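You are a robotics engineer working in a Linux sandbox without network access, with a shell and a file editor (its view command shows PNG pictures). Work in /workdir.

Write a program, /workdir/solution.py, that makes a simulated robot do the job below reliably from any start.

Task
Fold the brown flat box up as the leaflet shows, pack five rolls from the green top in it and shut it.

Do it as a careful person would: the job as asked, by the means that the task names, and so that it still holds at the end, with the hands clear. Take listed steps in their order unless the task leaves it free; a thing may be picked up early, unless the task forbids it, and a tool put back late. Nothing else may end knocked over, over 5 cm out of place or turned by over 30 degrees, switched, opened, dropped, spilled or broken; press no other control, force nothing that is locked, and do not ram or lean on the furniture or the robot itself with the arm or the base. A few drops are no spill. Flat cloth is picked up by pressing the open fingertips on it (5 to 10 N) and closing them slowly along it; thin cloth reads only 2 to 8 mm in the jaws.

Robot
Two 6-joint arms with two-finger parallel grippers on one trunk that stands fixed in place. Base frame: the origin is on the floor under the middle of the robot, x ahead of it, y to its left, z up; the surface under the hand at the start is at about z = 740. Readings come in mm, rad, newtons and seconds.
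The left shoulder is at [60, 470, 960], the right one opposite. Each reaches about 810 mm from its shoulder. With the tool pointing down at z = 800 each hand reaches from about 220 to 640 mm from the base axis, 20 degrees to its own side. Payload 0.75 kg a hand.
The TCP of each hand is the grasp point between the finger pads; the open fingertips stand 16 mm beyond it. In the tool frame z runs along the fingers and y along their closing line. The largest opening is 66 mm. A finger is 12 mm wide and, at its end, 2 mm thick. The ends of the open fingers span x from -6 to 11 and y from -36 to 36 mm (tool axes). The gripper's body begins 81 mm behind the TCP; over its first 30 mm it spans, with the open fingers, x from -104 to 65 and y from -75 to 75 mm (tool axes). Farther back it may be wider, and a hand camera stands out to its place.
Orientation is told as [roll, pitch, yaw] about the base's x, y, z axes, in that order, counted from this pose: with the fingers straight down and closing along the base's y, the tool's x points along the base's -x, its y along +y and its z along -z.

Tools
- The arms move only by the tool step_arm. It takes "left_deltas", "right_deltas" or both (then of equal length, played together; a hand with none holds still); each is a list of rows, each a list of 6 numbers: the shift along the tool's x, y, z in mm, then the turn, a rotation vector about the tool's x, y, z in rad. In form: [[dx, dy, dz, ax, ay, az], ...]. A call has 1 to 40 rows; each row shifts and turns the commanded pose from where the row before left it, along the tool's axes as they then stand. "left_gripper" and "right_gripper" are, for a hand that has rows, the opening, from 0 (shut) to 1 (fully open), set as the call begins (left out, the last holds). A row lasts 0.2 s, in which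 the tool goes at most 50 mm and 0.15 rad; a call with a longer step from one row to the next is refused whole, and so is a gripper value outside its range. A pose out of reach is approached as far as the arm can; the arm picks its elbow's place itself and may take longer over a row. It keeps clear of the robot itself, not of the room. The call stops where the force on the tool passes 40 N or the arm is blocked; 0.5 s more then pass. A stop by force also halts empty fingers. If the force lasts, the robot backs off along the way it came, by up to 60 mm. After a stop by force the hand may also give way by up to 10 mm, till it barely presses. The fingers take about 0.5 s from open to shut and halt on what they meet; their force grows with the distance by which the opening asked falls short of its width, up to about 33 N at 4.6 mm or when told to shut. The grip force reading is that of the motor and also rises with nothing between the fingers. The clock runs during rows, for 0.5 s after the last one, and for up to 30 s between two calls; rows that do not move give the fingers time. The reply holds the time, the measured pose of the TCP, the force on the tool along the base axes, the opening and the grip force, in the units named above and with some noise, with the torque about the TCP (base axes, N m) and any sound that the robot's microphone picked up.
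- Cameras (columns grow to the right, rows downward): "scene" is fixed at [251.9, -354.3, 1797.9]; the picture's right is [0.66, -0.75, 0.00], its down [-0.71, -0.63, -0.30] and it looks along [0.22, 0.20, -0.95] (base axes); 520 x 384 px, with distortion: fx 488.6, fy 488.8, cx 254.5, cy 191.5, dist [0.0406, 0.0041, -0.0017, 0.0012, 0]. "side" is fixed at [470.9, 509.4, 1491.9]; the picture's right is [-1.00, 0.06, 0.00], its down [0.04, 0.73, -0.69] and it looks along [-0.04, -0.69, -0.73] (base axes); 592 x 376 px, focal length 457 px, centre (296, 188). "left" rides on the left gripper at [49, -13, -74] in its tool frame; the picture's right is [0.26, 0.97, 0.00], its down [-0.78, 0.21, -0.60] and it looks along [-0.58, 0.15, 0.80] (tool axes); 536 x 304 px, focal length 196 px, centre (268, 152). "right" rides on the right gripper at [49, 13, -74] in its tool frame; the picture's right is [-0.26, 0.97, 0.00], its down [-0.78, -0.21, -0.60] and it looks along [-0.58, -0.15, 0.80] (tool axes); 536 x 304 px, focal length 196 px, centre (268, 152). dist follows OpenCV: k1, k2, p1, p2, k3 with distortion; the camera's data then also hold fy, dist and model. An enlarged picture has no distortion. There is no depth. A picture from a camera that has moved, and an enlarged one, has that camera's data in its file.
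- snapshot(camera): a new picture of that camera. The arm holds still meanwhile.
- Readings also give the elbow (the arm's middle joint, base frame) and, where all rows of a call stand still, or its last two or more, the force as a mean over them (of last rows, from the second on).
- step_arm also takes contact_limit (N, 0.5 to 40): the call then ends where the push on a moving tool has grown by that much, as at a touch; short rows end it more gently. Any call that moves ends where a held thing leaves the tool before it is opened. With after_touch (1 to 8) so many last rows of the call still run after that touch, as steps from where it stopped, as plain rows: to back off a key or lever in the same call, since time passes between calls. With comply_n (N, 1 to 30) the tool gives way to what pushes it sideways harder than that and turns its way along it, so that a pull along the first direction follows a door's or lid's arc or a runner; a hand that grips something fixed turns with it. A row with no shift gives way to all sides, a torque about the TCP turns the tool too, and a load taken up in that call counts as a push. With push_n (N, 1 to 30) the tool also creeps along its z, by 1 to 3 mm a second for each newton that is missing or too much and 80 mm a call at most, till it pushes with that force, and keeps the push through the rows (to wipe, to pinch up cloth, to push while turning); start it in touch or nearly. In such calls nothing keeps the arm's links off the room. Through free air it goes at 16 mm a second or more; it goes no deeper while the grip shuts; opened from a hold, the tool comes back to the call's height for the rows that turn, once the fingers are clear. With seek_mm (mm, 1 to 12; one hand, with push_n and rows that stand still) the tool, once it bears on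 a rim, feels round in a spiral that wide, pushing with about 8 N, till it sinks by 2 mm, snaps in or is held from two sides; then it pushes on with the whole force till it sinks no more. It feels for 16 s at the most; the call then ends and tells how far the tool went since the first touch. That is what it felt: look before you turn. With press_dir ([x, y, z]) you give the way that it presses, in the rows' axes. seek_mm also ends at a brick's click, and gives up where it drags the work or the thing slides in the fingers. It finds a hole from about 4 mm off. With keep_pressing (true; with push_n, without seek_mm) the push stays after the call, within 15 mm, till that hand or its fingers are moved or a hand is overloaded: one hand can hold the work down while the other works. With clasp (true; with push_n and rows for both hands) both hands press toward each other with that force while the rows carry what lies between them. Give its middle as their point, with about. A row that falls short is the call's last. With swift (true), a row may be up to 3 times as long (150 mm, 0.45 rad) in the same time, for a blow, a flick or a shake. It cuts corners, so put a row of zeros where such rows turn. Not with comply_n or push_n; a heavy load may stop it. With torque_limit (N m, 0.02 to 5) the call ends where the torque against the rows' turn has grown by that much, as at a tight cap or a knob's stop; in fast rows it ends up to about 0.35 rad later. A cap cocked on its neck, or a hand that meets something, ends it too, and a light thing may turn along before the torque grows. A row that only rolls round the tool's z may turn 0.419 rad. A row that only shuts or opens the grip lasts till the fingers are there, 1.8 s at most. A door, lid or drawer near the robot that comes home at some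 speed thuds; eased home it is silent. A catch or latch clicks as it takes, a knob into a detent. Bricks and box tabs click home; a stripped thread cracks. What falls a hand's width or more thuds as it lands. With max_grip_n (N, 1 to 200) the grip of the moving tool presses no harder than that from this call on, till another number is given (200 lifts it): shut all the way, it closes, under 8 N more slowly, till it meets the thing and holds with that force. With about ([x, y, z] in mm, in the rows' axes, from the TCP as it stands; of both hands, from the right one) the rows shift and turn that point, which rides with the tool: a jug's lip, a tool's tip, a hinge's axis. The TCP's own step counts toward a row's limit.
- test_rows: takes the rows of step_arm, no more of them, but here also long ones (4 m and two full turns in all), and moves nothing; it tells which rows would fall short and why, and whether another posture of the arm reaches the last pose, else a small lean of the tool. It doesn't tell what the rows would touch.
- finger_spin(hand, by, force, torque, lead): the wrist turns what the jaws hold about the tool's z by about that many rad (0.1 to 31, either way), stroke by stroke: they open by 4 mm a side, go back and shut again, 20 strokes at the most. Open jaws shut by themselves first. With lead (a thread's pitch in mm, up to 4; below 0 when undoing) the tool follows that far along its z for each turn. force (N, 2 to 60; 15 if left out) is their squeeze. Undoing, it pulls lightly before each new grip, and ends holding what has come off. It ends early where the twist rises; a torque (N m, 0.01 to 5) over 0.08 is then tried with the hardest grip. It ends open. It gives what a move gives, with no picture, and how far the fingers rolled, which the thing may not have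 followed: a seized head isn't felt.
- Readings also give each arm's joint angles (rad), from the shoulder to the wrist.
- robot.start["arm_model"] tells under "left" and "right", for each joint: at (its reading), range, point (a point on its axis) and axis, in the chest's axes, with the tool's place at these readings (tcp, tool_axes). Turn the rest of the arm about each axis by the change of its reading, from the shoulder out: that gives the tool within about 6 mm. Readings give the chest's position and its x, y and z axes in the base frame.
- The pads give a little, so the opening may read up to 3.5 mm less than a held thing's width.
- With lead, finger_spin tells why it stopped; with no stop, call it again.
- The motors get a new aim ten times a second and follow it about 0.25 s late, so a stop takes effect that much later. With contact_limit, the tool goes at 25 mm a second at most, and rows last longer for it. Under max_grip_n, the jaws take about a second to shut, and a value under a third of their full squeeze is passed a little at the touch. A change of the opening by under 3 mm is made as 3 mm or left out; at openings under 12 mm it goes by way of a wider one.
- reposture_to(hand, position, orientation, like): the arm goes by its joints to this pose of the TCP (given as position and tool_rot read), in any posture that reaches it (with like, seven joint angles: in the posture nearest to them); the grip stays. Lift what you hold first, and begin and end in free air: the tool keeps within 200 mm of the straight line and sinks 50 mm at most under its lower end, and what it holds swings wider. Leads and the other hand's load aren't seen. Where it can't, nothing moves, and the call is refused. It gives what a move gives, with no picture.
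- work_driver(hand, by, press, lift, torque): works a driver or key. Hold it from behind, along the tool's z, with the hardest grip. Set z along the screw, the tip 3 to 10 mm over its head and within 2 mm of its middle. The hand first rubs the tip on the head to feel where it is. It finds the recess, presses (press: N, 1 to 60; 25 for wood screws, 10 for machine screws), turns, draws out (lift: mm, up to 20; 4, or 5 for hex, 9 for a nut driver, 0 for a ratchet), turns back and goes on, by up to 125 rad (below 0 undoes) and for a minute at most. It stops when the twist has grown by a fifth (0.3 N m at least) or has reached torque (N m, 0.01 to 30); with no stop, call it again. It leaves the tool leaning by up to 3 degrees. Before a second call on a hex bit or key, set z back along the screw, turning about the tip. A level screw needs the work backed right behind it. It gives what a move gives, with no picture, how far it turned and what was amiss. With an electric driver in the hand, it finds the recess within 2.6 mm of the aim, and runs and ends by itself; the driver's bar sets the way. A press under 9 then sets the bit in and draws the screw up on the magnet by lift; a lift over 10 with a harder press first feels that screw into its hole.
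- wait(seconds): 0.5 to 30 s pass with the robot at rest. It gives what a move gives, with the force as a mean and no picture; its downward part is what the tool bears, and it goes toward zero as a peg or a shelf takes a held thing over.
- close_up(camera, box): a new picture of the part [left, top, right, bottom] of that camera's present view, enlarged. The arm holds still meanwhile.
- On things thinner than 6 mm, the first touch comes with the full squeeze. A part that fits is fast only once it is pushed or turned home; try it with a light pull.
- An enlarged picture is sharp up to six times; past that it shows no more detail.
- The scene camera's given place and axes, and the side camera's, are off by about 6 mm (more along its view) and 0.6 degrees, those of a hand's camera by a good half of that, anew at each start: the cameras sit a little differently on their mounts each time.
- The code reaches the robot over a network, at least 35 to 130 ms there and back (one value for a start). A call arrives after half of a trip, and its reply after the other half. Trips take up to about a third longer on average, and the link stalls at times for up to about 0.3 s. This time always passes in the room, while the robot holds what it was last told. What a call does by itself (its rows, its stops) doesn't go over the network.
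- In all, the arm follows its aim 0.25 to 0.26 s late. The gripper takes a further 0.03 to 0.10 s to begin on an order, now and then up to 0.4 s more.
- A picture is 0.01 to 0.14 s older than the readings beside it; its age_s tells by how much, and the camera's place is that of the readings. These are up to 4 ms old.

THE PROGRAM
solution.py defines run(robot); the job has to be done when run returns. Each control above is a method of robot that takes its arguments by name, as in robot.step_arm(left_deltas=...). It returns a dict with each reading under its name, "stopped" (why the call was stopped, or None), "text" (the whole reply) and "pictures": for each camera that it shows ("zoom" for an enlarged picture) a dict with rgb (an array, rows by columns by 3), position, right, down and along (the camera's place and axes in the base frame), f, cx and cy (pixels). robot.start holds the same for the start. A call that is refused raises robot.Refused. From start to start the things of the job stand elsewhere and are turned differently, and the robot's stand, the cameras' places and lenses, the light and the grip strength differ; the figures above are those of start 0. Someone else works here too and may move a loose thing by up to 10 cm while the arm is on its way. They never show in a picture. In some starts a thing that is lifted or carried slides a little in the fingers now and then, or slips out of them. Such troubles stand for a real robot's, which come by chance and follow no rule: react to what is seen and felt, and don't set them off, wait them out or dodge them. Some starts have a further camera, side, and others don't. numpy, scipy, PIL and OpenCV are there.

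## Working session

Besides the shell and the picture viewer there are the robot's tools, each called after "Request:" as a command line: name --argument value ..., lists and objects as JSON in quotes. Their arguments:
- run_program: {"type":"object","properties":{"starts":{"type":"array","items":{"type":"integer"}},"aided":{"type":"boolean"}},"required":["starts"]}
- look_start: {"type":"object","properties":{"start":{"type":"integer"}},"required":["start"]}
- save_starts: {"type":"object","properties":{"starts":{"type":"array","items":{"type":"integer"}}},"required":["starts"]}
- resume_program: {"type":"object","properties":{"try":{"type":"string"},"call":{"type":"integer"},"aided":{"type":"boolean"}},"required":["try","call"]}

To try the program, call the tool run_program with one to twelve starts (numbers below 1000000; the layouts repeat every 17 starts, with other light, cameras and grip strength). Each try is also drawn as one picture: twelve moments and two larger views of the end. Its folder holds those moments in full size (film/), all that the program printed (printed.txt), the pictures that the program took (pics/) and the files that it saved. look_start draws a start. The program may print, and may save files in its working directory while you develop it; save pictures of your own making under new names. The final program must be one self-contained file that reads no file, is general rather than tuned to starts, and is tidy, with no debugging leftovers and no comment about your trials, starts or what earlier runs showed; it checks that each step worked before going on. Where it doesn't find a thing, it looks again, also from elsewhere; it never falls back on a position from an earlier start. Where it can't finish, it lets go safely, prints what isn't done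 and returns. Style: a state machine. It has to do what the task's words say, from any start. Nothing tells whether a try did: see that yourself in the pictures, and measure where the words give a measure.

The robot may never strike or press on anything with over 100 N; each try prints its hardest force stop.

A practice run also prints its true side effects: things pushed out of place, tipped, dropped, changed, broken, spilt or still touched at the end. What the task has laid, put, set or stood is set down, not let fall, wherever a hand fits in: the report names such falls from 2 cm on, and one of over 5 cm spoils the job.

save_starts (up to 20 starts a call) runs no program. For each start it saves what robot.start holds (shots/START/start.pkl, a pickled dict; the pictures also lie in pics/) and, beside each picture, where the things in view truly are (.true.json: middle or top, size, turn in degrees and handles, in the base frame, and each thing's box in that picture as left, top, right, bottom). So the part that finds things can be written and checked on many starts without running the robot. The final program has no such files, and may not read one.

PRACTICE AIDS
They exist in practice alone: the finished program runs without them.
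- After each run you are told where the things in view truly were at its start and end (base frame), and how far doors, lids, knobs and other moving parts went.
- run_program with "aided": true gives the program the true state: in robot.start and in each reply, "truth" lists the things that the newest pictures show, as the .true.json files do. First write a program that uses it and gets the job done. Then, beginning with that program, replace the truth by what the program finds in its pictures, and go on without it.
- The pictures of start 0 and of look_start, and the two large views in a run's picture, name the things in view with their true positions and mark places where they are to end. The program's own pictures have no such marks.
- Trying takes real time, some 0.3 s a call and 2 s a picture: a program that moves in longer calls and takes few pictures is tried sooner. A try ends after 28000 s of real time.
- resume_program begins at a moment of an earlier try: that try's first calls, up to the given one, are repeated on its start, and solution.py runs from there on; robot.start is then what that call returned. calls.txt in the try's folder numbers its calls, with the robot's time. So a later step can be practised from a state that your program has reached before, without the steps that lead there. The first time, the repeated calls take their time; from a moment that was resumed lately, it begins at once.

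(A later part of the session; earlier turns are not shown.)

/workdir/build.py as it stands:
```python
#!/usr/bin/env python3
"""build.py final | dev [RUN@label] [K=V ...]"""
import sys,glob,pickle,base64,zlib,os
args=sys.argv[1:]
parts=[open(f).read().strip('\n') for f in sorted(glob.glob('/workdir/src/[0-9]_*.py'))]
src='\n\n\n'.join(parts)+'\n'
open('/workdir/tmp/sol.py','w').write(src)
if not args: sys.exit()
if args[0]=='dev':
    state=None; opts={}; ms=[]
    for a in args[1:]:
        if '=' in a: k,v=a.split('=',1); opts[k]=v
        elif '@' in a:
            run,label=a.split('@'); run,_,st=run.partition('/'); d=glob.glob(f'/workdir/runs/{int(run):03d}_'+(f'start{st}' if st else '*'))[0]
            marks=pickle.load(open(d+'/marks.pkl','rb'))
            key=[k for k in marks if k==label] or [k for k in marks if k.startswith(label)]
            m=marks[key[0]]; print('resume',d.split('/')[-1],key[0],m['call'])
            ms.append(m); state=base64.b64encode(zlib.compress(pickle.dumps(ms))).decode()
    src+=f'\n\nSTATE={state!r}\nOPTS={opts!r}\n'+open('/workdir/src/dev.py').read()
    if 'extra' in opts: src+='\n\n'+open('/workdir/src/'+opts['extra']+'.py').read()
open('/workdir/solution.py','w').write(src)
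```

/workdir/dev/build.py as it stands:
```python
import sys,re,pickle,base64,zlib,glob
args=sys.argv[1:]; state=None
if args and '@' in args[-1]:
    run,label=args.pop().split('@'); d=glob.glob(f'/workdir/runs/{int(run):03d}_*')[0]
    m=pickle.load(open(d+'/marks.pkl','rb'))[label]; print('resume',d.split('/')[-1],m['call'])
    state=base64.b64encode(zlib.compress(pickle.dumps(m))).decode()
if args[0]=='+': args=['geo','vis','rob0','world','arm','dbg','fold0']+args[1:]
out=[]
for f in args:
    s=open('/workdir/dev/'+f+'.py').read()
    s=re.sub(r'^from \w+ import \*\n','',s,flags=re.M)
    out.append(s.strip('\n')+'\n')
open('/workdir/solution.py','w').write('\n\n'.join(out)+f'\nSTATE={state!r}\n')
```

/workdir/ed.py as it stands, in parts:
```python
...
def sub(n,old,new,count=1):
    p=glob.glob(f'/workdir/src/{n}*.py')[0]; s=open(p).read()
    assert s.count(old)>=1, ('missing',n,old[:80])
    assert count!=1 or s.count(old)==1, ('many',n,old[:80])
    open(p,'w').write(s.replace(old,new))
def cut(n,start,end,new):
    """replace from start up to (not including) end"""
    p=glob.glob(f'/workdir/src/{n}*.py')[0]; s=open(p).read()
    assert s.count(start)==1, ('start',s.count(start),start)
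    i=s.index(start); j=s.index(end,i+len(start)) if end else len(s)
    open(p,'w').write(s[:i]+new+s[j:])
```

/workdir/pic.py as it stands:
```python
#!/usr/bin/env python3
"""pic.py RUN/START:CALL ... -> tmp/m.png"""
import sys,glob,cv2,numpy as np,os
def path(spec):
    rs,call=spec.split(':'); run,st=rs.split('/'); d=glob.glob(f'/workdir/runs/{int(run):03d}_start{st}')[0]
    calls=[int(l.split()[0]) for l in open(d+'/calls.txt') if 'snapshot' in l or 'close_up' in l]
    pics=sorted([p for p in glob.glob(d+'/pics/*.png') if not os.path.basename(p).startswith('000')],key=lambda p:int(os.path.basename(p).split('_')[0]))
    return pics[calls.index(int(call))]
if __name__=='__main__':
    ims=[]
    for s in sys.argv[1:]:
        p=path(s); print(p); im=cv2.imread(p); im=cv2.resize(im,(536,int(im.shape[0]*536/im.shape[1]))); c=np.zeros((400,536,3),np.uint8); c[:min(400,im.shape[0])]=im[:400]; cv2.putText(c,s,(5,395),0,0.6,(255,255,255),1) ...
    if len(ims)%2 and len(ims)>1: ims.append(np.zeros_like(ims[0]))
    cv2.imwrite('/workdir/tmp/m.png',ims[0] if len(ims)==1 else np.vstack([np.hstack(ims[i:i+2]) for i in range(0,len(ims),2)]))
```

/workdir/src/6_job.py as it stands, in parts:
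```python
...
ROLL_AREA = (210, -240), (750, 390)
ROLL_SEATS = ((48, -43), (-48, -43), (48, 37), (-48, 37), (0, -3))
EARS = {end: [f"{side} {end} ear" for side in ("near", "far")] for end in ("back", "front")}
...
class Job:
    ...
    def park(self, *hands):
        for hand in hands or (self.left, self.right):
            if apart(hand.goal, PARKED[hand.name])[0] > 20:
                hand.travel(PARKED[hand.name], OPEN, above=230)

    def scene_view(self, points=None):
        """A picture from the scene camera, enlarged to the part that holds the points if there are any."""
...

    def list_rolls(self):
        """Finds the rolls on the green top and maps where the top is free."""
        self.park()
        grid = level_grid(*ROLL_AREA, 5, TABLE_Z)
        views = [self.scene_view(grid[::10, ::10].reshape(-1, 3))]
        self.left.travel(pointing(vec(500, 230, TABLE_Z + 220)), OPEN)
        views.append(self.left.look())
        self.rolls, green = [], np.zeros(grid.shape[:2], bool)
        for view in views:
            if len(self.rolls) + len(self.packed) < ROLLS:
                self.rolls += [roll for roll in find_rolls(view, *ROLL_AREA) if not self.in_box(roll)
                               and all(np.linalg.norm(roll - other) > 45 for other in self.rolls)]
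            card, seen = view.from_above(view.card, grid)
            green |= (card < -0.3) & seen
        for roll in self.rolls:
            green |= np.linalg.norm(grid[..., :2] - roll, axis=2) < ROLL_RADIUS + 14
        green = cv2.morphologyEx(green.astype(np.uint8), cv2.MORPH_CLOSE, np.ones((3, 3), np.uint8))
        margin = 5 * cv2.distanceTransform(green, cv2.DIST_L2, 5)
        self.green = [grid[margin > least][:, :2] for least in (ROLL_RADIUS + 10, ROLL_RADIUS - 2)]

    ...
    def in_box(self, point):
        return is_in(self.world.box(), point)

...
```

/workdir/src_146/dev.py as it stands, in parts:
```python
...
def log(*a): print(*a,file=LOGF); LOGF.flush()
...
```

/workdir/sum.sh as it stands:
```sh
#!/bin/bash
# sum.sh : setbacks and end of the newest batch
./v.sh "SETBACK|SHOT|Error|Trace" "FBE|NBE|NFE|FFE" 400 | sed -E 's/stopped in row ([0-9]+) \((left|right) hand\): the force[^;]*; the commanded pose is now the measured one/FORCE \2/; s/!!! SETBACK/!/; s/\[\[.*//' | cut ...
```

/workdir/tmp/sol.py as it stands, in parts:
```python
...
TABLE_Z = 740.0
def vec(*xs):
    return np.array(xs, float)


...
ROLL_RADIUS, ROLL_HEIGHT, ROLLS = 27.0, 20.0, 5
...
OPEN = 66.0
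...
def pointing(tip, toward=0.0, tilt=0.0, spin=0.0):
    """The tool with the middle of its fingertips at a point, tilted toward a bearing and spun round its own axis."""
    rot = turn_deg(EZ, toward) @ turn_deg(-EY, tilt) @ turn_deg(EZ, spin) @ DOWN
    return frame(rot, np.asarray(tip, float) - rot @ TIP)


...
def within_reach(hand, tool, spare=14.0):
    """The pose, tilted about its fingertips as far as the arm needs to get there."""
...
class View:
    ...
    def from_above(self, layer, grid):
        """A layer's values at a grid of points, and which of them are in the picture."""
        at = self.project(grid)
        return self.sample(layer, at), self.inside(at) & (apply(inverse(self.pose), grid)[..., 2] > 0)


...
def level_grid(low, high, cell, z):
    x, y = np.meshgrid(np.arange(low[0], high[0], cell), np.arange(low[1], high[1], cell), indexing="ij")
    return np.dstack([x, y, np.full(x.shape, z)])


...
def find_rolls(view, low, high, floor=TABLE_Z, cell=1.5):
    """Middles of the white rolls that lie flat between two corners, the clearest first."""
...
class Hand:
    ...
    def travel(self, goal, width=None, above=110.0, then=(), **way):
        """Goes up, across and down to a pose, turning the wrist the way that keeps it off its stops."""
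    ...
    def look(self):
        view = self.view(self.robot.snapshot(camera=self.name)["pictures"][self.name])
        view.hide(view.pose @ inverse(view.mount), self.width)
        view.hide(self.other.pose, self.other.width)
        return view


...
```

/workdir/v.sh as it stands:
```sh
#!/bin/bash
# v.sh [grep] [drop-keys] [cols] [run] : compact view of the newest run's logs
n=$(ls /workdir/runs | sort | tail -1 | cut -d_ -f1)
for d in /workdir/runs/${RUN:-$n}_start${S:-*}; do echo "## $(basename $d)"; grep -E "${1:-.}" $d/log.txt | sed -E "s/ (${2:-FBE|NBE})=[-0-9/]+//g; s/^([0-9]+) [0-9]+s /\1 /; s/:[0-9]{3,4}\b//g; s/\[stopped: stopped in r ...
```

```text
truly, at the start (base frame, mm): brown flat box middle [531.0, -317.0, 741.0], turned 179.0 degrees; roll middle [351.0, 13.0, 750.0], turned -102.0 degrees; brown flat box inside top [531.0, -319.0, 743.0], turned 179.0 degrees; roll middle [556.0, 134.0, 750.0], turned 54.0 degrees; roll middle [578.0, -17.0, 750.0], turned 122.0 degrees; roll middle [490.0, -44.0, 750.0], turned -22.0 degrees; roll middle [433.0, 121.0, 750.0], turned -58.0 degrees; brown flat box right front ear middle [401.0, -207.0, 741.0], turned to -0.0 degrees (shut 90.0, open 0.0); brown flat box right side middle [398.0, -314.0, 741.0], turned to 0.0 degrees (shut 90.0, open 0.0); brown flat box front wall middle [534.0, -209.0, 741.0], turned to -0.0 degrees (shut 90.0, open 0.0); brown flat box right back ear middle [396.0, -422.0, 741.0], turned to 0.0 degrees (shut 90.0, open 0.0); brown flat box wall top middle [534.0, -179.0, 741.0], turned to -0.0 degrees (shut 90.0, open 0.0); brown flat box inner wall middle [535.0, -150.0, 741.0], turned to -0.0 degrees (shut 90.0, open 0.0); brown flat box back wall middle [529.0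, -425.0, 741.0], turned to -0.0 degrees (shut 90.0, open 0.0); brown flat box right lid wing middle [405.0, -529.0, 741.0], turned to 0.0 degrees (shut 90.0, open 0.0); brown flat box left front ear middle [667.0, -212.0, 741.0], turned to -0.0 degrees (shut 90.0, open 0.0)
truly, at the end (base frame, mm): brown flat box middle [393.0, 69.0, 741.0], turned 179.0 degrees; roll middle [350.0, 110.0, 753.0], turned -5.0 degrees; brown flat box inside top [393.0, 68.0, 743.0], turned 179.0 degrees; roll middle [395.0, 62.0, 753.0], turned -17.0 degrees; roll middle [445.0, 105.0, 753.0], turned -136.0 degrees; roll middle [441.0, 22.0, 753.0], turned 95.0 degrees; roll middle [348.0, 28.0, 753.0], turned -60.0 degrees; hinge pin middle [439.0, 572.0, 759.0], turned -90.0 degrees; hinge pin middle [477.0, 572.0, 759.0], turned -90.0 degrees; hinge pin middle [515.0, 572.0, 759.0], turned -90.0 degrees; pin rest middle [495.0, 575.0, 750.0], turned -90.0 degrees; brown flat box wall top middle [395.0, 148.0, 795.0], turned to 87.9 degrees (shut 90.0, open 0.0); brown flat box front wall middle [395.0, 151.0, 768.0], turned to 89.5 degrees (shut 90.0, open 0.0); hinge pin middle [553.0, 572.0, 759.0], turned -90.0 degrees; brown flat box inner wall middle [395.0, 144.0, 769.0], turned to 91.4 degrees (shut 90.0, open 0.0); brown flat box lid flap middle [395.0, 139.0, 766.0], turned to 85.1 degrees (shut 90.0, open 0.0)
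truly, parts that move: brown flat box right front ear turns from 90 (shut) to 0 (open) degrees: -0 at the start, -11.7 to 166.4 on the way, 89.6 at the end; brown flat box right side turns from 90 (shut) to 0 (open) degrees: 0 at the start, 0 to 140.3 on the way, 89.7 at the end; brown flat box front wall turns from 90 (shut) to 0 (open) degrees: -0 at the start, -0.4 to 93.1 on the way, 89.5 at the end; brown flat box right back ear turns from 90 (shut) to 0 (open) degrees: 0 at the start, -11.7 to 170.9 on the way, 89.5 at the end; brown flat box wall top turns from 90 (shut) to 0 (open) degrees: -0 at the start, -0.1 to 98.4 on the way, 87.9 at the end; brown flat box inner wall turns from 90 (shut) to 0 (open) degrees: -0 at the start, -1.5 to 111.2 on the way, 91.4 at the end; brown flat box back wall turns from 90 (shut) to 0 (open) degrees: -0 at the start, -0.5 to 90.5 on the way, 87.7 at the end; brown flat box right lid wing turns from 90 (shut) to 0 (open) degrees: 0 at the start, 0 to 166.4 on the way, 91.3 at the end

start 410: the program ran to its end; ended at 1314 s after 852 calls; force stops 0; side effects: none; picture: runs/150_start410/film.png
truly, at the start (base frame, mm): brown flat box middle [435.0, -249.0, 741.0], turned 179.0 degrees; roll middle [347.0, 76.0, 750.0], turned -33.0 degrees; brown flat box inside top [435.0, -250.0, 743.0], turned 179.0 degrees; roll middle [310.0, -24.0, 750.0], turned -65.0 degrees; roll middle [440.0, -20.0, 750.0], turned 10.0 degrees; roll middle [447.0, 82.0, 750.0], turned 29.0 degrees; roll middle [556.0, 22.0, 750.0], turned 82.0 degrees; brown flat box right front ear middle [304.0, -139.0, 741.0], turned to -0.0 degrees (shut 90.0, open 0.0); brown flat box right side middle [302.0, -246.0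, 741.0], turned to 0.0 degrees (shut 90.0, open 0.0); brown flat box front wall middle [437.0, -140.0, 741.0], turned to -0.0 degrees (shut 90.0, open 0.0); brown flat box wall top middle [438.0, -111.0, 741.0], turned to -0.0 degrees (shut 90.0, open 0.0); brown flat box inner wall middle [438.0, -81.0, 741.0], turned to -0.0 degrees (shut 90.0, open 0.0); brown flat box right back ear middle [300.0, -354.0, 741.0], turned to 0.0 degrees (shut 90.0, open 0.0); brown flat box back wall middle [433.0, -357.0, 741.0], turned to -0.0 degrees (shut 90.0, open 0.0); brown flat box left front ear middle [570.0, -144.0, 741.0], turned to -0.0 degrees (shut 90.0, open 0.0); brown flat box left side middle [568.0, -251.0, 741.0], turned to 0.0 degrees (shut 90.0, open 0.0)
truly, at the end (base frame, mm): brown flat box middle [402.0, 58.0, 741.0], turned -179.0 degrees; roll middle [356.0, 92.0, 753.0], turned -11.0 degrees; brown flat box inside top [402.0, 57.0, 743.0], turned -179.0 degrees; roll middle [450.0, 95.0, 753.0], turned -67.0 degrees; roll middle [450.0, 16.0, 753.0], turned 54.0 degrees; roll middle [353.0, 15.0, 753.0], turned -26.0 degrees; roll middle [399.0, 56.0, 753.0], turned -7.0 degrees; hinge pin middle [389.0, 522.0, 759.0], turned -90.0 degrees; hinge pin middle [427.0, 522.0, 759.0], turned -90.0 degrees; hinge pin middle [465.0, 522.0, 759.0], turned -90.0 degrees; pin rest middle [445.0, 525.0, 750.0], turned -90.0 degrees; hinge pin middle [503.0, 522.0, 759.0], turned -90.0 degrees; brown flat box wall top middle [401.0, 137.0, 795.0], turned to 88.2 degrees (shut 90.0, open 0.0); brown flat box right front ear middle [323.0, 136.0, 768.0], turned to 89.6 degrees (shut 90.0, open 0.0); brown flat box front wall middle [401.0, 140.0, 768.0], turned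 to 89.5 degrees (shut 90.0, open 0.0); brown flat box inner wall middle [401.0, 133.0, 769.0], turned to 91.0 degrees (shut 90.0, open 0.0)
truly, parts that move: brown flat box right front ear turns from 90 (shut) to 0 (open) degrees: -0 at the start, -9.5 to 166.1 on the way, 89.6 at the end; brown flat box right side turns from 90 (shut) to 0 (open) degrees: 0 at the start, 0 to 139.2 on the way, 89.7 at the end; brown flat box front wall turns from 90 (shut) to 0 (open) degrees: -0 at the start, -0.5 to 90.6 on the way, 89.5 at the end; brown flat box wall top turns from 90 (shut) to 0 (open) degrees: -0 at the start, -0.2 to 98.4 on the way, 88.2 at the end; brown flat box inner wall turns from 90 (shut) to 0 (open) degrees: -0 at the start, -1.1 to 107.5 on the way, 91 at the end; brown flat box right back ear turns from 90 (shut) to 0 (open) degrees: 0 at the start, -9.5 to 169.7 on the way, 89.5 at the end; brown flat box back wall turns from 90 (shut) to 0 (open) degrees: -0 at the start, -0.5 to 90.5 on the way, 87.8 at the end; brown flat box left front ear turns from 90 (shut) to 0 (open) degrees: -0 at the start, -23 to 172 on the way, 89.6 at the end

start 411: the program ran to its end; ended at 1359 s after 862 calls; force stops 0; side effects: none; picture: runs/150_start411/film.png
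truly, at the start (base frame, mm): brown flat box middle [439.0, -175.0, 741.0], turned -178.0 degrees; roll middle [385.0, 89.0, 750.0], turned -90.0 degrees; brown flat box inside top [439.0, -176.0, 743.0], turned -178.0 degrees; roll middle [476.0, 84.0, 750.0], turned 18.0 degrees; roll middle [625.0, 83.0, 750.0], turned 81.0 degrees; roll middle [556.0, 180.0, 750.0], turned 83.0 degrees; roll middle [418.0, 168.0, 750.0], turned -23.0 degrees; brown flat box right front ear middle [303.0, -71.0, 741.0], turned to -0.0 degrees (shut 90.0, open 0.0); brown flat box right side middle [306.0, -179.0, 741.0], turned to 0.0 degrees (shut 90.0, open 0.0); brown flat box inner wall middle [434.0, -7.0, 741.0], turned to -0.0 degrees (shut 90.0, open 0.0); brown flat box front wall middle [436.0, -66.0, 741.0], turned to -0.0 degrees (shut 90.0, open 0.0); brown flat box wall top middle [435.0, -37.0, 741.0], turned to -0.0 degrees (shut 90.0, open 0.0); brown flat box right back ear middle [309.0, -286.0, 741.0], turned to 0.0 degrees (shut 90.0, open 0.0); brown flat box back wall middle [442.0, -283.0, 741.0], turned to -0.0 degrees (shut 90.0, open 0.0); hinge pin middle [439.0, 622.0, 759.0], turned -90.0 degrees; brown flat box left front ear middle [568.0, -63.0, 741.0], turned to -0.0 degrees (shut 90.0, open 0.0)
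truly, at the end (base frame, mm): brown flat box middle [401.0, 20.0, 741.0], turned 180.0 degrees; roll middle [450.0, 57.0, 753.0], turned -132.0 degrees; brown flat box inside top [401.0, 18.0, 743.0], turned 180.0 degrees; roll middle [349.0, 61.0, 753.0], turned -9.0 degrees; roll middle [354.0, -25.0, 753.0], turned 31.0 degrees; roll middle [444.0, -23.0, 753.0], turned 6.0 degrees; roll middle [402.0, 15.0, 753.0], turned 109.0 degrees; brown flat box wall top middle [402.0, 99.0, 795.0], turned to 87.1 degrees (shut 90.0, open 0.0); brown flat box right front ear middle [324.0, 99.0, 768.0], turned to 89.6 degrees (shut 90.0, open 0.0); brown flat box front wall middle [402.0, 102.0, 768.0], turned to 89.5 degrees (shut 90.0, open 0.0); brown flat box inner wall middle [402.0, 95.0, 769.0], turned to 92.1 degrees (shut 90.0, open 0.0); brown flat box lid flap middle [402.0, 91.0, 769.0], turned to 87.9 degrees (shut 90.0, open 0.0); brown flat box left front ear middle [479.0, 98.0, 768.0], turned to 89.6 degrees (shut 90.0, open 0.0)
truly, parts that move: brown flat box right front ear turns from 90 (shut) to 0 (open) degrees: -0 at the start, -7.3 to 166 on the way, 89.6 at the end; brown flat box right side turns from 90 (shut) to 0 (open) degrees: 0 at the start, 0 to 138.3 on the way, 89.4 at the end; brown flat box inner wall turns from 90 (shut) to 0 (open) degrees: -0 at the start, -1.4 to 113 on the way, 92.1 at the end; brown flat box front wall turns from 90 (shut) to 0 (open) degrees: -0 at the start, -0.2 to 90.7 on the way, 89.5 at the end; brown flat box wall top turns from 90 (shut) to 0 (open) degrees: -0 at the start, -0.1 to 98.5 on the way, 87.1 at the end; brown flat box right back ear turns from 90 (shut) to 0 (open) degrees: 0 at the start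, -7.3 to 163.4 on the way, 89.5 at the end; brown flat box back wall turns from 90 (shut) to 0 (open) degrees: -0 at the start, -0.4 to 90.5 on the way, 89.1 at the end; brown flat box left front ear turns from 90 (shut) to 0 (open) degrees: -0 at the start, -10.5 to 169.9 on the way, 89.6 at the end
```

```bash
cd /workdir && ./sum.sh; ./v.sh FAIL | grep -v "^##"; ./passes.py 150; grep -h "SEE right measure_flap.*tuck=" runs/150_*/log.txt | grep -o "tuck=[-0-9/]*" | tr '\n' ' '
```

```text
## 150_start400
SHOT end front=90 inner=89 rim=90 box 394 61 1 
## 150_start401
SHOT end front=90 inner=92 rim=88 box 403 26 1 
## 150_start402
! clear only 4 rolls are to be seen clear
! clear only 4 rolls are to be seen clear
! clear only 4 rolls are to be seen clear
! clear only 4 rolls are to be seen clear
! clear only 4 rolls are to be seen clear
! clear only 4 rolls are to be seen clear
SHOT end  box 411 -333 26 
## 150_start403
SHOT end front=90 inner=93 rim=86 box 390 22 -1 
## 150_start404
SHOT end front=90 inner=91 lid=94 NS=90 NW=88 rim=88 tuck=86 box 404 57 -1 
## 150_start405
! clear stopped in row 5 (left hand): the held thing left the tool; the commanded pose is now the measured one send <- move <- travel <- carry <- shift_roll <- put_aside 
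SHOT end front=90 inner=91 rim=88 tuck=86 box 396 58 1 
## 150_start406
! clear the roll is not in the jaws carry <- shift_roll <- put_aside <- clear
SHOT end front=90 inner=91 rim=88 tuck=85 box 392 29 1 
## 150_start407
! clear stopped in row 7 (left hand): the held thing left the tool; the commanded pose is now the measured one send <- move <- travel <- carry <- shift_roll <- put_aside 
SHOT end front=90 inner=94 rim=86 box 399 57 0 
## 150_start408
SHOT end front=90 inner=91 rim=88 tuck=85 box 407 57 0 
## 150_start409
! clear something is in the fingers' way carry <- shift_roll <- put_aside <- clear
! far_side the box does not look as expected observe <- look_from <- measure_flap <- fold_flap <- far_side
SHOT end front=90 inner=91 rim=88 box 393 69 -1 
## 150_start410
SHOT end front=90 inner=91 rim=88 box 402 58 1 
## 150_start411
SHOT end front=90 inner=92 rim=87 tuck=88 box 401 20 0 
270 SEE right measure_flap FAIL box 402 -243 -4.9 err [14.6 -5.  -0.9] FS=84/70
755 SEE right measure_flap FAIL box 428 -61 -5.2 err [  0.5 -31.8   0.8] tuck=90/40
250 SEE right measure_flap FAIL box 411 -259 1.8 err [13.9 -9.1 -0.2] FS=28/25
250 SEE right measure_flap FAIL box 411 -259 1.8 err [13.9 -9.1 -0.2] FS=28/25
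458 SEE right press_tabs_home FAIL box 393 -88 -1.2 err [14.  -4.2 -0.2] rim=70/80 inner=110/101
ns pass1:7/11 pass2:4/4
fs pass1:10/11 pass2:3/3
rim pass1:6/11 pass2:4/5 pass3:1/1
nw pass1:9/11 pass2:2/2
fw pass1:11/11
tuck pass1:10/11 pass2:1/1
tuck=9/1 tuck=1/1 tuck=28/29 tuck=28/29 tuck=65/66 tuck=67/66 tuck=2/0 tuck=1/0 tuck=25/27 tuck=28/27 tuck=67/68 tuck=68/68 tuck=1/0 tuck=1/0 tuck=11/4 tuck=6/4 tuck=28/29 tuck=31/29 tuck=90/40 tuck=90/40 tuck=42/40 tuck=61/63 tuck=63/63 tuck=10/1 tuck=1/1 tuck=26/29 tuck=28/29 tuck=66/68 tuck=68/68 tuck=3/1 tuck=2/1 tuck=22/27 tuck=27/27 tuck=64/66 tuck=66/66 tuck=4/1 tuck=1/1 tuck=25/28 tuck=29/28 tuck=67/69 tuck=69/69 tuck=4/0 tuck=1/0 tuck=26/26 tuck=27/26 tuck=64/66 tuck=66/66 tuck=2/1 tuck=1/1 tuck=28/28 tuck=29/28 tuck=68/69 tuck=70/69 tuck=7/0 tuck=1/0 tuck=11/7 tuck=7/7 tuck=31/32 tuck=33/32 tuck=64/67 tuck=67/67 tuck=2/1 tuck=1/1 tuck=28/29 tuck=28/29 tuck=68/70 tuck=71/70 tuck=7/1 tuck=2/1 tuck=27/30 tuck=29/30 tuck=63/64 tuck=64/64 
```

```bash
cd /workdir && grep -n "snapshot\|close_up" runs/150_start402/calls.txt | tail -20 | awk '{printf "%s ", $1}'; echo; ls runs/150_start402/pics/*.png | tail -22 | xargs -n1 basename | tr '\n' ' '; sed -n '/^def find_rolls/,/^def [a-z_]*(/p' src/2_vision.py
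```

```text
71:71 84:84 96:96 98:98 100:100 101:101 103:103 105:105 106:106 108:108 110:110 111:111 113:113 115:115 116:116 118:118 120:120 121:121 123:123 124:124 
058_left.png 074_left.png 087_right.png 103_left.png 117_zoom.png 119_left.png 122_scene.png 123_zoom.png 125_left.png 127_scene.png 128_zoom.png 130_left.png 132_scene.png 133_zoom.png 135_left.png 137_scene.png 138_zoom.png 140_left.png 142_scene.png 143_zoom.png 145_left.png 146_zoom.png def find_rolls(view, low, high, floor=TABLE_Z, cell=1.5):
    """Middles of the white rolls that lie flat between two corners, the clearest first."""
    grid = level_grid(np.subtract(low, 40), np.add(high, 40), cell, floor + ROLL_HEIGHT)
    white, seen = view.from_above(view.white, grid)
    card, _ = view.from_above(view.card, grid)
    offsets = level_grid((-39, -39), (39.1, 39.1), cell, 0)
    radius, angle = np.hypot(offsets[..., 0], offsets[..., 1]), np.arctan2(offsets[..., 1], offsets[..., 0])

    def mean(layer, inner, outer, part=True):
        area = ((radius >= inner) & (radius < outer) & part).astype(np.float32)
        return cv2.filter2D(layer.astype(np.float32), -1, area / area.sum(), borderType=cv2.BORDER_CONSTANT)

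    ring = np.sort([mean(white, 16, 26, np.cos(angle - k * math.pi / 4) > 0.92) for k in range(8)], 0)[1]
    contrast = np.minimum(ring - mean(white, 0, 10), ring - mean(white, 29, 37))
    valid = (mean(seen, 0, 37) > 0.99) & (mean(np.abs(card), 29, 39) > 0.3)
    sharp = np.where(valid & (contrast > 0.3), mean(white, 21, 27) - mean(white, 27.5, 33), 0)
    rolls = []
    while sharp.max() > 0.15:
        middle = grid[np.unravel_index(np.argmax(sharp), sharp.shape)]
        distance = np.linalg.norm(grid - middle, axis=2)
        weights = np.where(distance < 5, np.maximum(sharp - 0.85 * sharp.max(), 0), 0)
        rolls.append(np.tensordot(weights, grid[..., :2], 2) / weights.sum())
        sharp[distance < 45] = 0
    return rolls


def fingertip_outline(side, width):
```

```bash
cd /workdir && python3 pic.py 150/402:96 150/402:98 150/402:101 150/402:103 150/402:121 150/402:100
```

```text
/workdir/runs/150_start402/pics/117_zoom.png
/workdir/runs/150_start402/pics/119_left.png
/workdir/runs/150_start402/pics/123_zoom.png
/workdir/runs/150_start402/pics/125_left.png
/workdir/runs/150_start402/pics/143_zoom.png
/workdir/runs/150_start402/pics/122_scene.png
```

View /workdir/tmp/m.png

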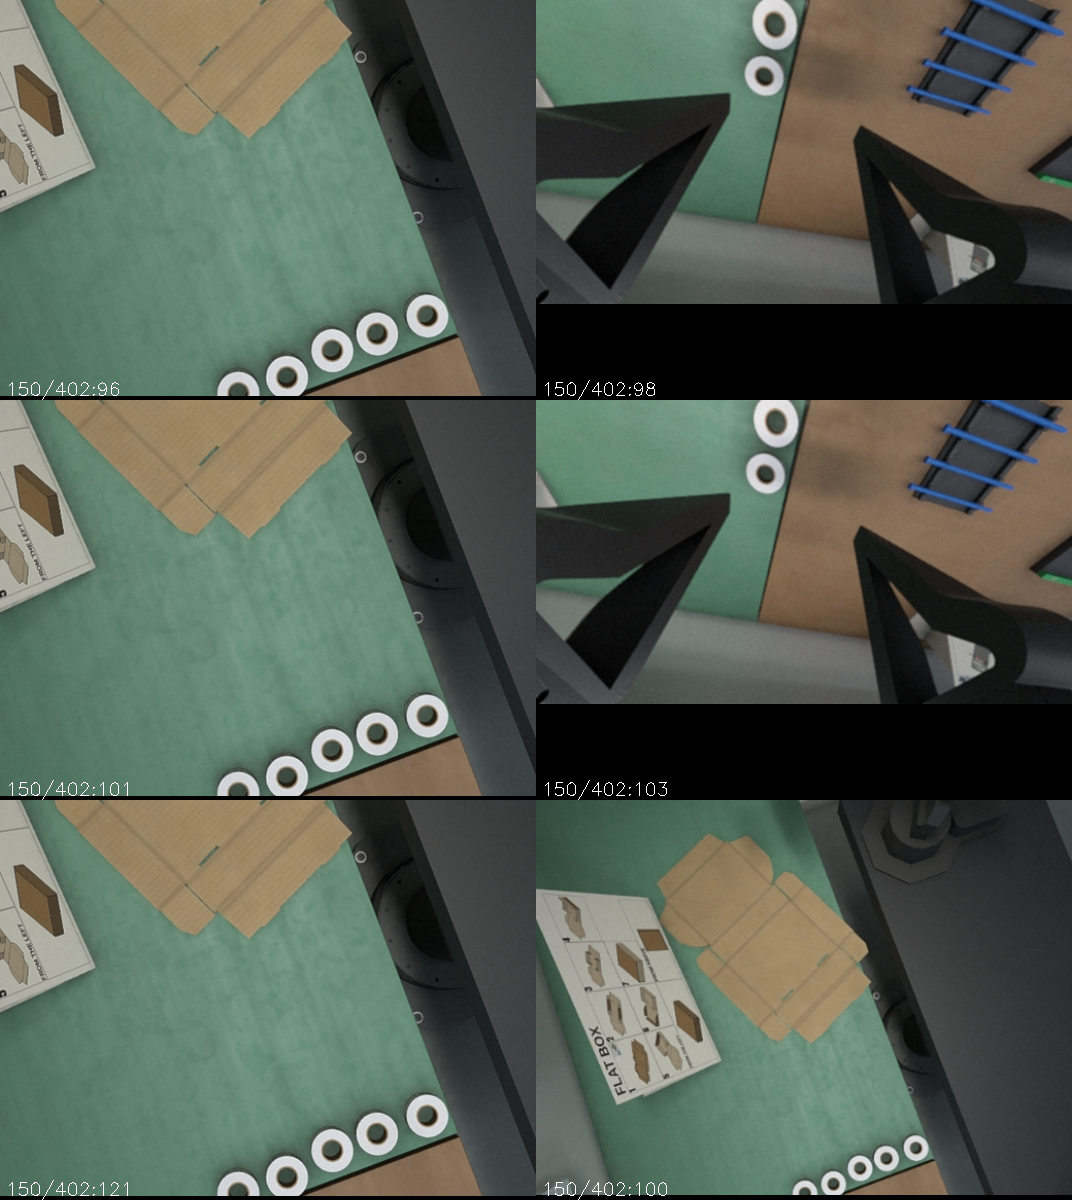

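```bash
cd /workdir && python3 - <<'E'
from ed import *
cut(6,'    def list_rolls(self):','        for roll in self.rolls:\n            green |=','''    def views_of_top(self, points):
        """Pictures of the top: the scene camera's, then the left hand's from one place after another."""
        self.park()
        yield self.scene_view(points)
        for x, y in LOOKOUTS:
            self.left.travel(within_reach("left", pointing(vec(x, y, TABLE_Z + 220))), OPEN)
            yield self.left.look()

    def list_rolls(self):
        """Finds the rolls on the green top and maps where the top is free."""
        grid, wanted = level_grid(*ROLL_AREA, 5, TABLE_Z), ROLLS - len(self.packed)
        self.rolls, green = [], np.zeros(grid.shape[:2], bool)
        for view in self.views_of_top(grid[::10, ::10].reshape(-1, 3)):
            if len(self.rolls) < wanted:
                self.rolls += [roll for roll in find_rolls(view, *ROLL_AREA) if not self.in_box(roll)
                               and all(np.linalg.norm(roll - other) > 45 for other in self.rolls)]
            card, seen = view.from_above(view.card, grid)
            green |= (card < -0.3) & seen
            if view.name != "scene" and len(self.rolls) >= wanted:
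                break
''')
sub(6,'ROLL_SEATS = ','LOOKOUTS = (500, 230), (360, 200), (220, 240), (430, 30), (270, 70), (400, -130)\nROLL_SEATS = ')
E
sed -n '/def views_of_top/,/def rolls_in_box/p' src/6_job.py; grep MARK runs/150_start402/log.txt | head -4; cat > src/x3.py <<'E'
def experiment(job):
    grid = level_grid(*ROLL_AREA, 5, TABLE_Z)
    for view in job.views_of_top(grid[::10, ::10].reshape(-1, 3)):
        log('FOUND',view.name,np.round(find_rolls(view,*ROLL_AREA)).tolist())
    job.list_rolls(); log('FOUND',np.round(job.rolls).tolist())
E
./build.py dev 150/402@clear.98 truth=0 extra=x3
```

```text
    def views_of_top(self, points):
        """Pictures of the top: the scene camera's, then the left hand's from one place after another."""
        self.park()
        yield self.scene_view(points)
        for x, y in LOOKOUTS:
            self.left.travel(within_reach("left", pointing(vec(x, y, TABLE_Z + 220))), OPEN)
            yield self.left.look()

    def list_rolls(self):
        """Finds the rolls on the green top and maps where the top is free."""
        grid, wanted = level_grid(*ROLL_AREA, 5, TABLE_Z), ROLLS - len(self.packed)
        self.rolls, green = [], np.zeros(grid.shape[:2], bool)
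        for view in self.views_of_top(grid[::10, ::10].reshape(-1, 3)):
            if len(self.rolls) < wanted:
                self.rolls += [roll for roll in find_rolls(view, *ROLL_AREA) if not self.in_box(roll)
                               and all(np.linalg.norm(roll - other) > 45 for other in self.rolls)]
            card, seen = view.from_above(view.card, grid)
            green |= (card < -0.3) & seen
            if view.name != "scene" and len(self.rolls) >= wanted:
                break
        for roll in self.rolls:
            green |= np.linalg.norm(grid[..., :2] - roll, axis=2) < ROLL_RADIUS + 14
        green = cv2.morphologyEx(green.astype(np.uint8), cv2.MORPH_CLOSE, np.ones((3, 3), np.uint8))
        margin = 5 * cv2.distanceTransform(green, cv2.DIST_L2, 5)
        self.green = [grid[margin > least][:, :2] for least in (ROLL_RADIUS + 10, ROLL_RADIUS - 2)]

    def rolls_in_box(self):
=== MARK survey.0 real 0
=== MARK clear.16 real 15
=== MARK clear.100 real 70
=== MARK clear.105 real 75Traceback (most recent call last):
  File "/workdir/./build.py", line 17, in <module>
    m=marks[key[0]]; print('resume',d.split('/')[-1],key[0],m['call'])
            ~~~^^^
IndexError: list index out of range
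```

```bash
cd /workdir && ./build.py dev 150/402@clear.100 truth=0 extra=x3
```

```text
resume 150_start402 clear.100 100
```

Request:
resume_program --try "150_start402" --call 100 --aided true

```text
start 402: the program ran to its end; ended at 187 s after 20 calls; force stops 0; side effects: none; picture: runs/151_start402/film.png
truly, at the start (base frame, mm): brown flat box middle [411.0, -333.0, 741.0], turned -154.0 degrees; roll middle [450.0, 52.0, 750.0], turned 51.0 degrees; brown flat box inside top [411.0, -335.0, 743.0], turned -154.0 degrees; roll middle [335.0, 18.0, 750.0], turned -39.0 degrees; roll middle [332.0, -74.0, 750.0], turned -115.0 degrees; roll middle [564.0, -101.0, 750.0], turned 132.0 degrees; roll middle [453.0, -73.0, 750.0], turned 11.0 degrees; brown flat box back wall middle [457.0, -431.0, 741.0], turned to -0.0 degrees (shut 90.0, open 0.0); brown flat box left back ear middle [577.0, -373.0, 741.0], turned to 0.0 degrees (shut 90.0, open 0.0); brown flat box left side middle [531.0, -275.0, 741.0], turned to 0.0 degrees (shut 90.0, open 0.0); brown flat box lid middle [502.0, -524.0, 741.0], turned to 0.0 degrees (shut 90.0, open 0.0); brown flat box right back ear middle [337.0, -487.0, 741.0], turned to 0.0 degrees (shut 90.0, open 0.0); brown flat box right side middle [291.0, -390.0, 741.0], turned to 0.0 degrees (shut 90.0, open 0.0); brown flat box front wall middle [364.0, -235.0, 741.0], turned to -0.0 degrees (shut 90.0, open 0.0); brown flat box left lid wing middle [614.0, -474.0, 741.0], turned to 0.0 degrees (shut 90.0, open 0.0); box leaflet middle [739.0, -350.0, 873.0], turned -85.0 degrees
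truly, at the end (base frame, mm): brown flat box middle [411.0, -333.0, 741.0], turned -154.0 degrees; roll middle [279.0, 179.0, 750.0], turned 47.0 degrees; brown flat box inside top [411.0, -335.0, 743.0], turned -154.0 degrees; roll middle [349.0, 178.0, 750.0], turned -24.0 degrees; roll middle [411.0, 178.0, 750.0], turned 41.0 degrees; roll middle [478.0, 190.0, 750.0], turned -85.0 degrees; roll middle [544.0, 187.0, 750.0], turned 177.0 degrees; brown flat box right lid wing middle [393.0, -579.0, 741.0], turned to 0.0 degrees (shut 90.0, open 0.0); brown flat box right back ear middle [337.0, -487.0, 741.0], turned to 0.0 degrees (shut 90.0, open 0.0); brown flat box right side middle [291.0, -390.0, 741.0], turned to 0.0 degrees (shut 90.0, open 0.0); brown flat box lid middle [502.0, -524.0, 741.0], turned to 0.0 degrees (shut 90.0, open 0.0); brown flat box back wall middle [457.0, -431.0, 741.0], turned to -0.0 degrees (shut 90.0, open 0.0); hinge pin middle [389.0, 472.0, 759.0], turned -90.0 degrees; hinge pin middle [427.0, 472.0, 759.0], turned -90.0 degrees; brown flat box lid flap middle [544.0, -612.0, 741.0], turned to 0.0 degrees (shut 90.0, open 0.0); hinge pin middle [465.0, 472.0, 759.0], turned -90.0 degrees
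truly, parts that move: brown flat box back wall turns from 90 (shut) to 0 (open) degrees: -0 at the start, -0 to -0 on the way, -0 at the end; brown flat box left back ear turns from 90 (shut) to 0 (open) degrees: 0 at the start, 0 to 0 on the way, 0 at the end; brown flat box left side turns from 90 (shut) to 0 (open) degrees: 0 at the start, 0 to 0 on the way, 0 at the end; brown flat box lid turns from 90 (shut) to 0 (open) degrees: 0 at the start, 0 to 0 on the way, 0 at the end; brown flat box right back ear turns from 90 (shut) to 0 (open) degrees: 0 at the start, 0 to 0 on the way, 0 at the end; brown flat box right side turns from 90 (shut) to 0 (open) degrees: 0 at the start, 0 to 0 on the way, 0 at the end; brown flat box front wall turns from 90 (shut) to 0 (open) degrees: -0 at the start, -0 to -0 on the way, -0 at the end; brown flat box left lid wing turns from 90 (shut) to 0 (open) degrees: 0 at the start, 0 to 0 on the way, 0 at the end
```

```bash
cd /workdir && ./v.sh "FOUND|Error|Setback|views_of|END"
```

```text
## 151_start402
FOUND scene [[349.0, 176.0], [279.0, 178.0], [411.0, 176.0]]
102 views_of_top L14 tip 324,470,219 miss 1,2,-1 w66 g0 F-9,13,-4 |  box 411 -333 26 
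FOUND left [[546.0, 190.0]]
104 views_of_top L8 tip 185,501,223 miss 1,-1,3 w66 g0 F6,-12,2 |  box 411 -333 26 
FOUND left [[481.0, 192.0], [414.0, 180.0], [354.0, 181.0], [546.0, 189.0]]
106 views_of_top L8 tip 76,595,221 miss 1,-3,1 w66 g0 F2,-9,2 |  box 411 -333 26 
FOUND left [[352.0, 178.0], [283.0, 180.0], [415.0, 178.0], [482.0, 190.0], [548.0, 187.0]]
108 views_of_top L14 tip 169,319,221 miss -6,1,1 w66 g0 F-6,21,-6 |  box 411 -333 26 
FOUND left [[414.0, 179.0], [480.0, 190.0]]
110 views_of_top L8 tip 44,422,222 miss -3,-1,2 w66 g0 F1,-16,2 |  box 411 -333 26 
FOUND left [[414.0, 179.0], [282.0, 180.0], [351.0, 178.0], [480.0, 189.0], [546.0, 187.0]]
112 views_of_top L8 tip 75,187,217 miss -5,1,-3 w66 g0 F-2,22,-3 |  box 411 -333 26 
FOUND left []
116 views_of_top L14 tip 326,468,219 miss 2,-1,-1 w66 g0 F-10,13,-4 |  box 411 -333 26 
118 views_of_top L8 tip 186,504,220 miss 1,2,0 w66 g0 F6,-11,2 |  box 411 -333 26 
FOUND [[349.0, 177.0], [279.0, 178.0], [411.0, 176.0], [546.0, 190.0], [481.0, 192.0]]
END real 12 offsets [ 1.3  1.  -1.  -4.5  0.3  3.4] [ 0.5  0.5 -0.6 -1.3  1.6 -2.2]
```

```bash
cd /workdir && ls && ls runs | tail -3 && wc -l src/*.py
```

```text
build.py
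dev
ed.py
ends.py
l.sh
last.sh
lip.sh
lip2.py
lk.py
lo.sh
lock.sh
mock.py
mock_extra.py
p.sh
passes.py
pic.py
pics
pk.sh
r.sh
runs
seg.sh
setpics.py
shots
shut.sh
solution.py
solution_139.py
solution_146.py
src
src_070
src_082
src_101
src_103
src_115
src_122
src_128
src_137
src_139
src_145
src_146
start0
sum.sh
tmp
v.sh
150_start410
150_start411
151_start402
   274 src/1_geometry.py
   381 src/2_vision.py
   118 src/3_world.py
   237 src/4_rig.py
   226 src/5_moves.py
   909 src/6_job.py
   119 src/dev.py
    20 src/x1.py
     6 src/x2.py
     5 src/x3.py
  2295 total
```

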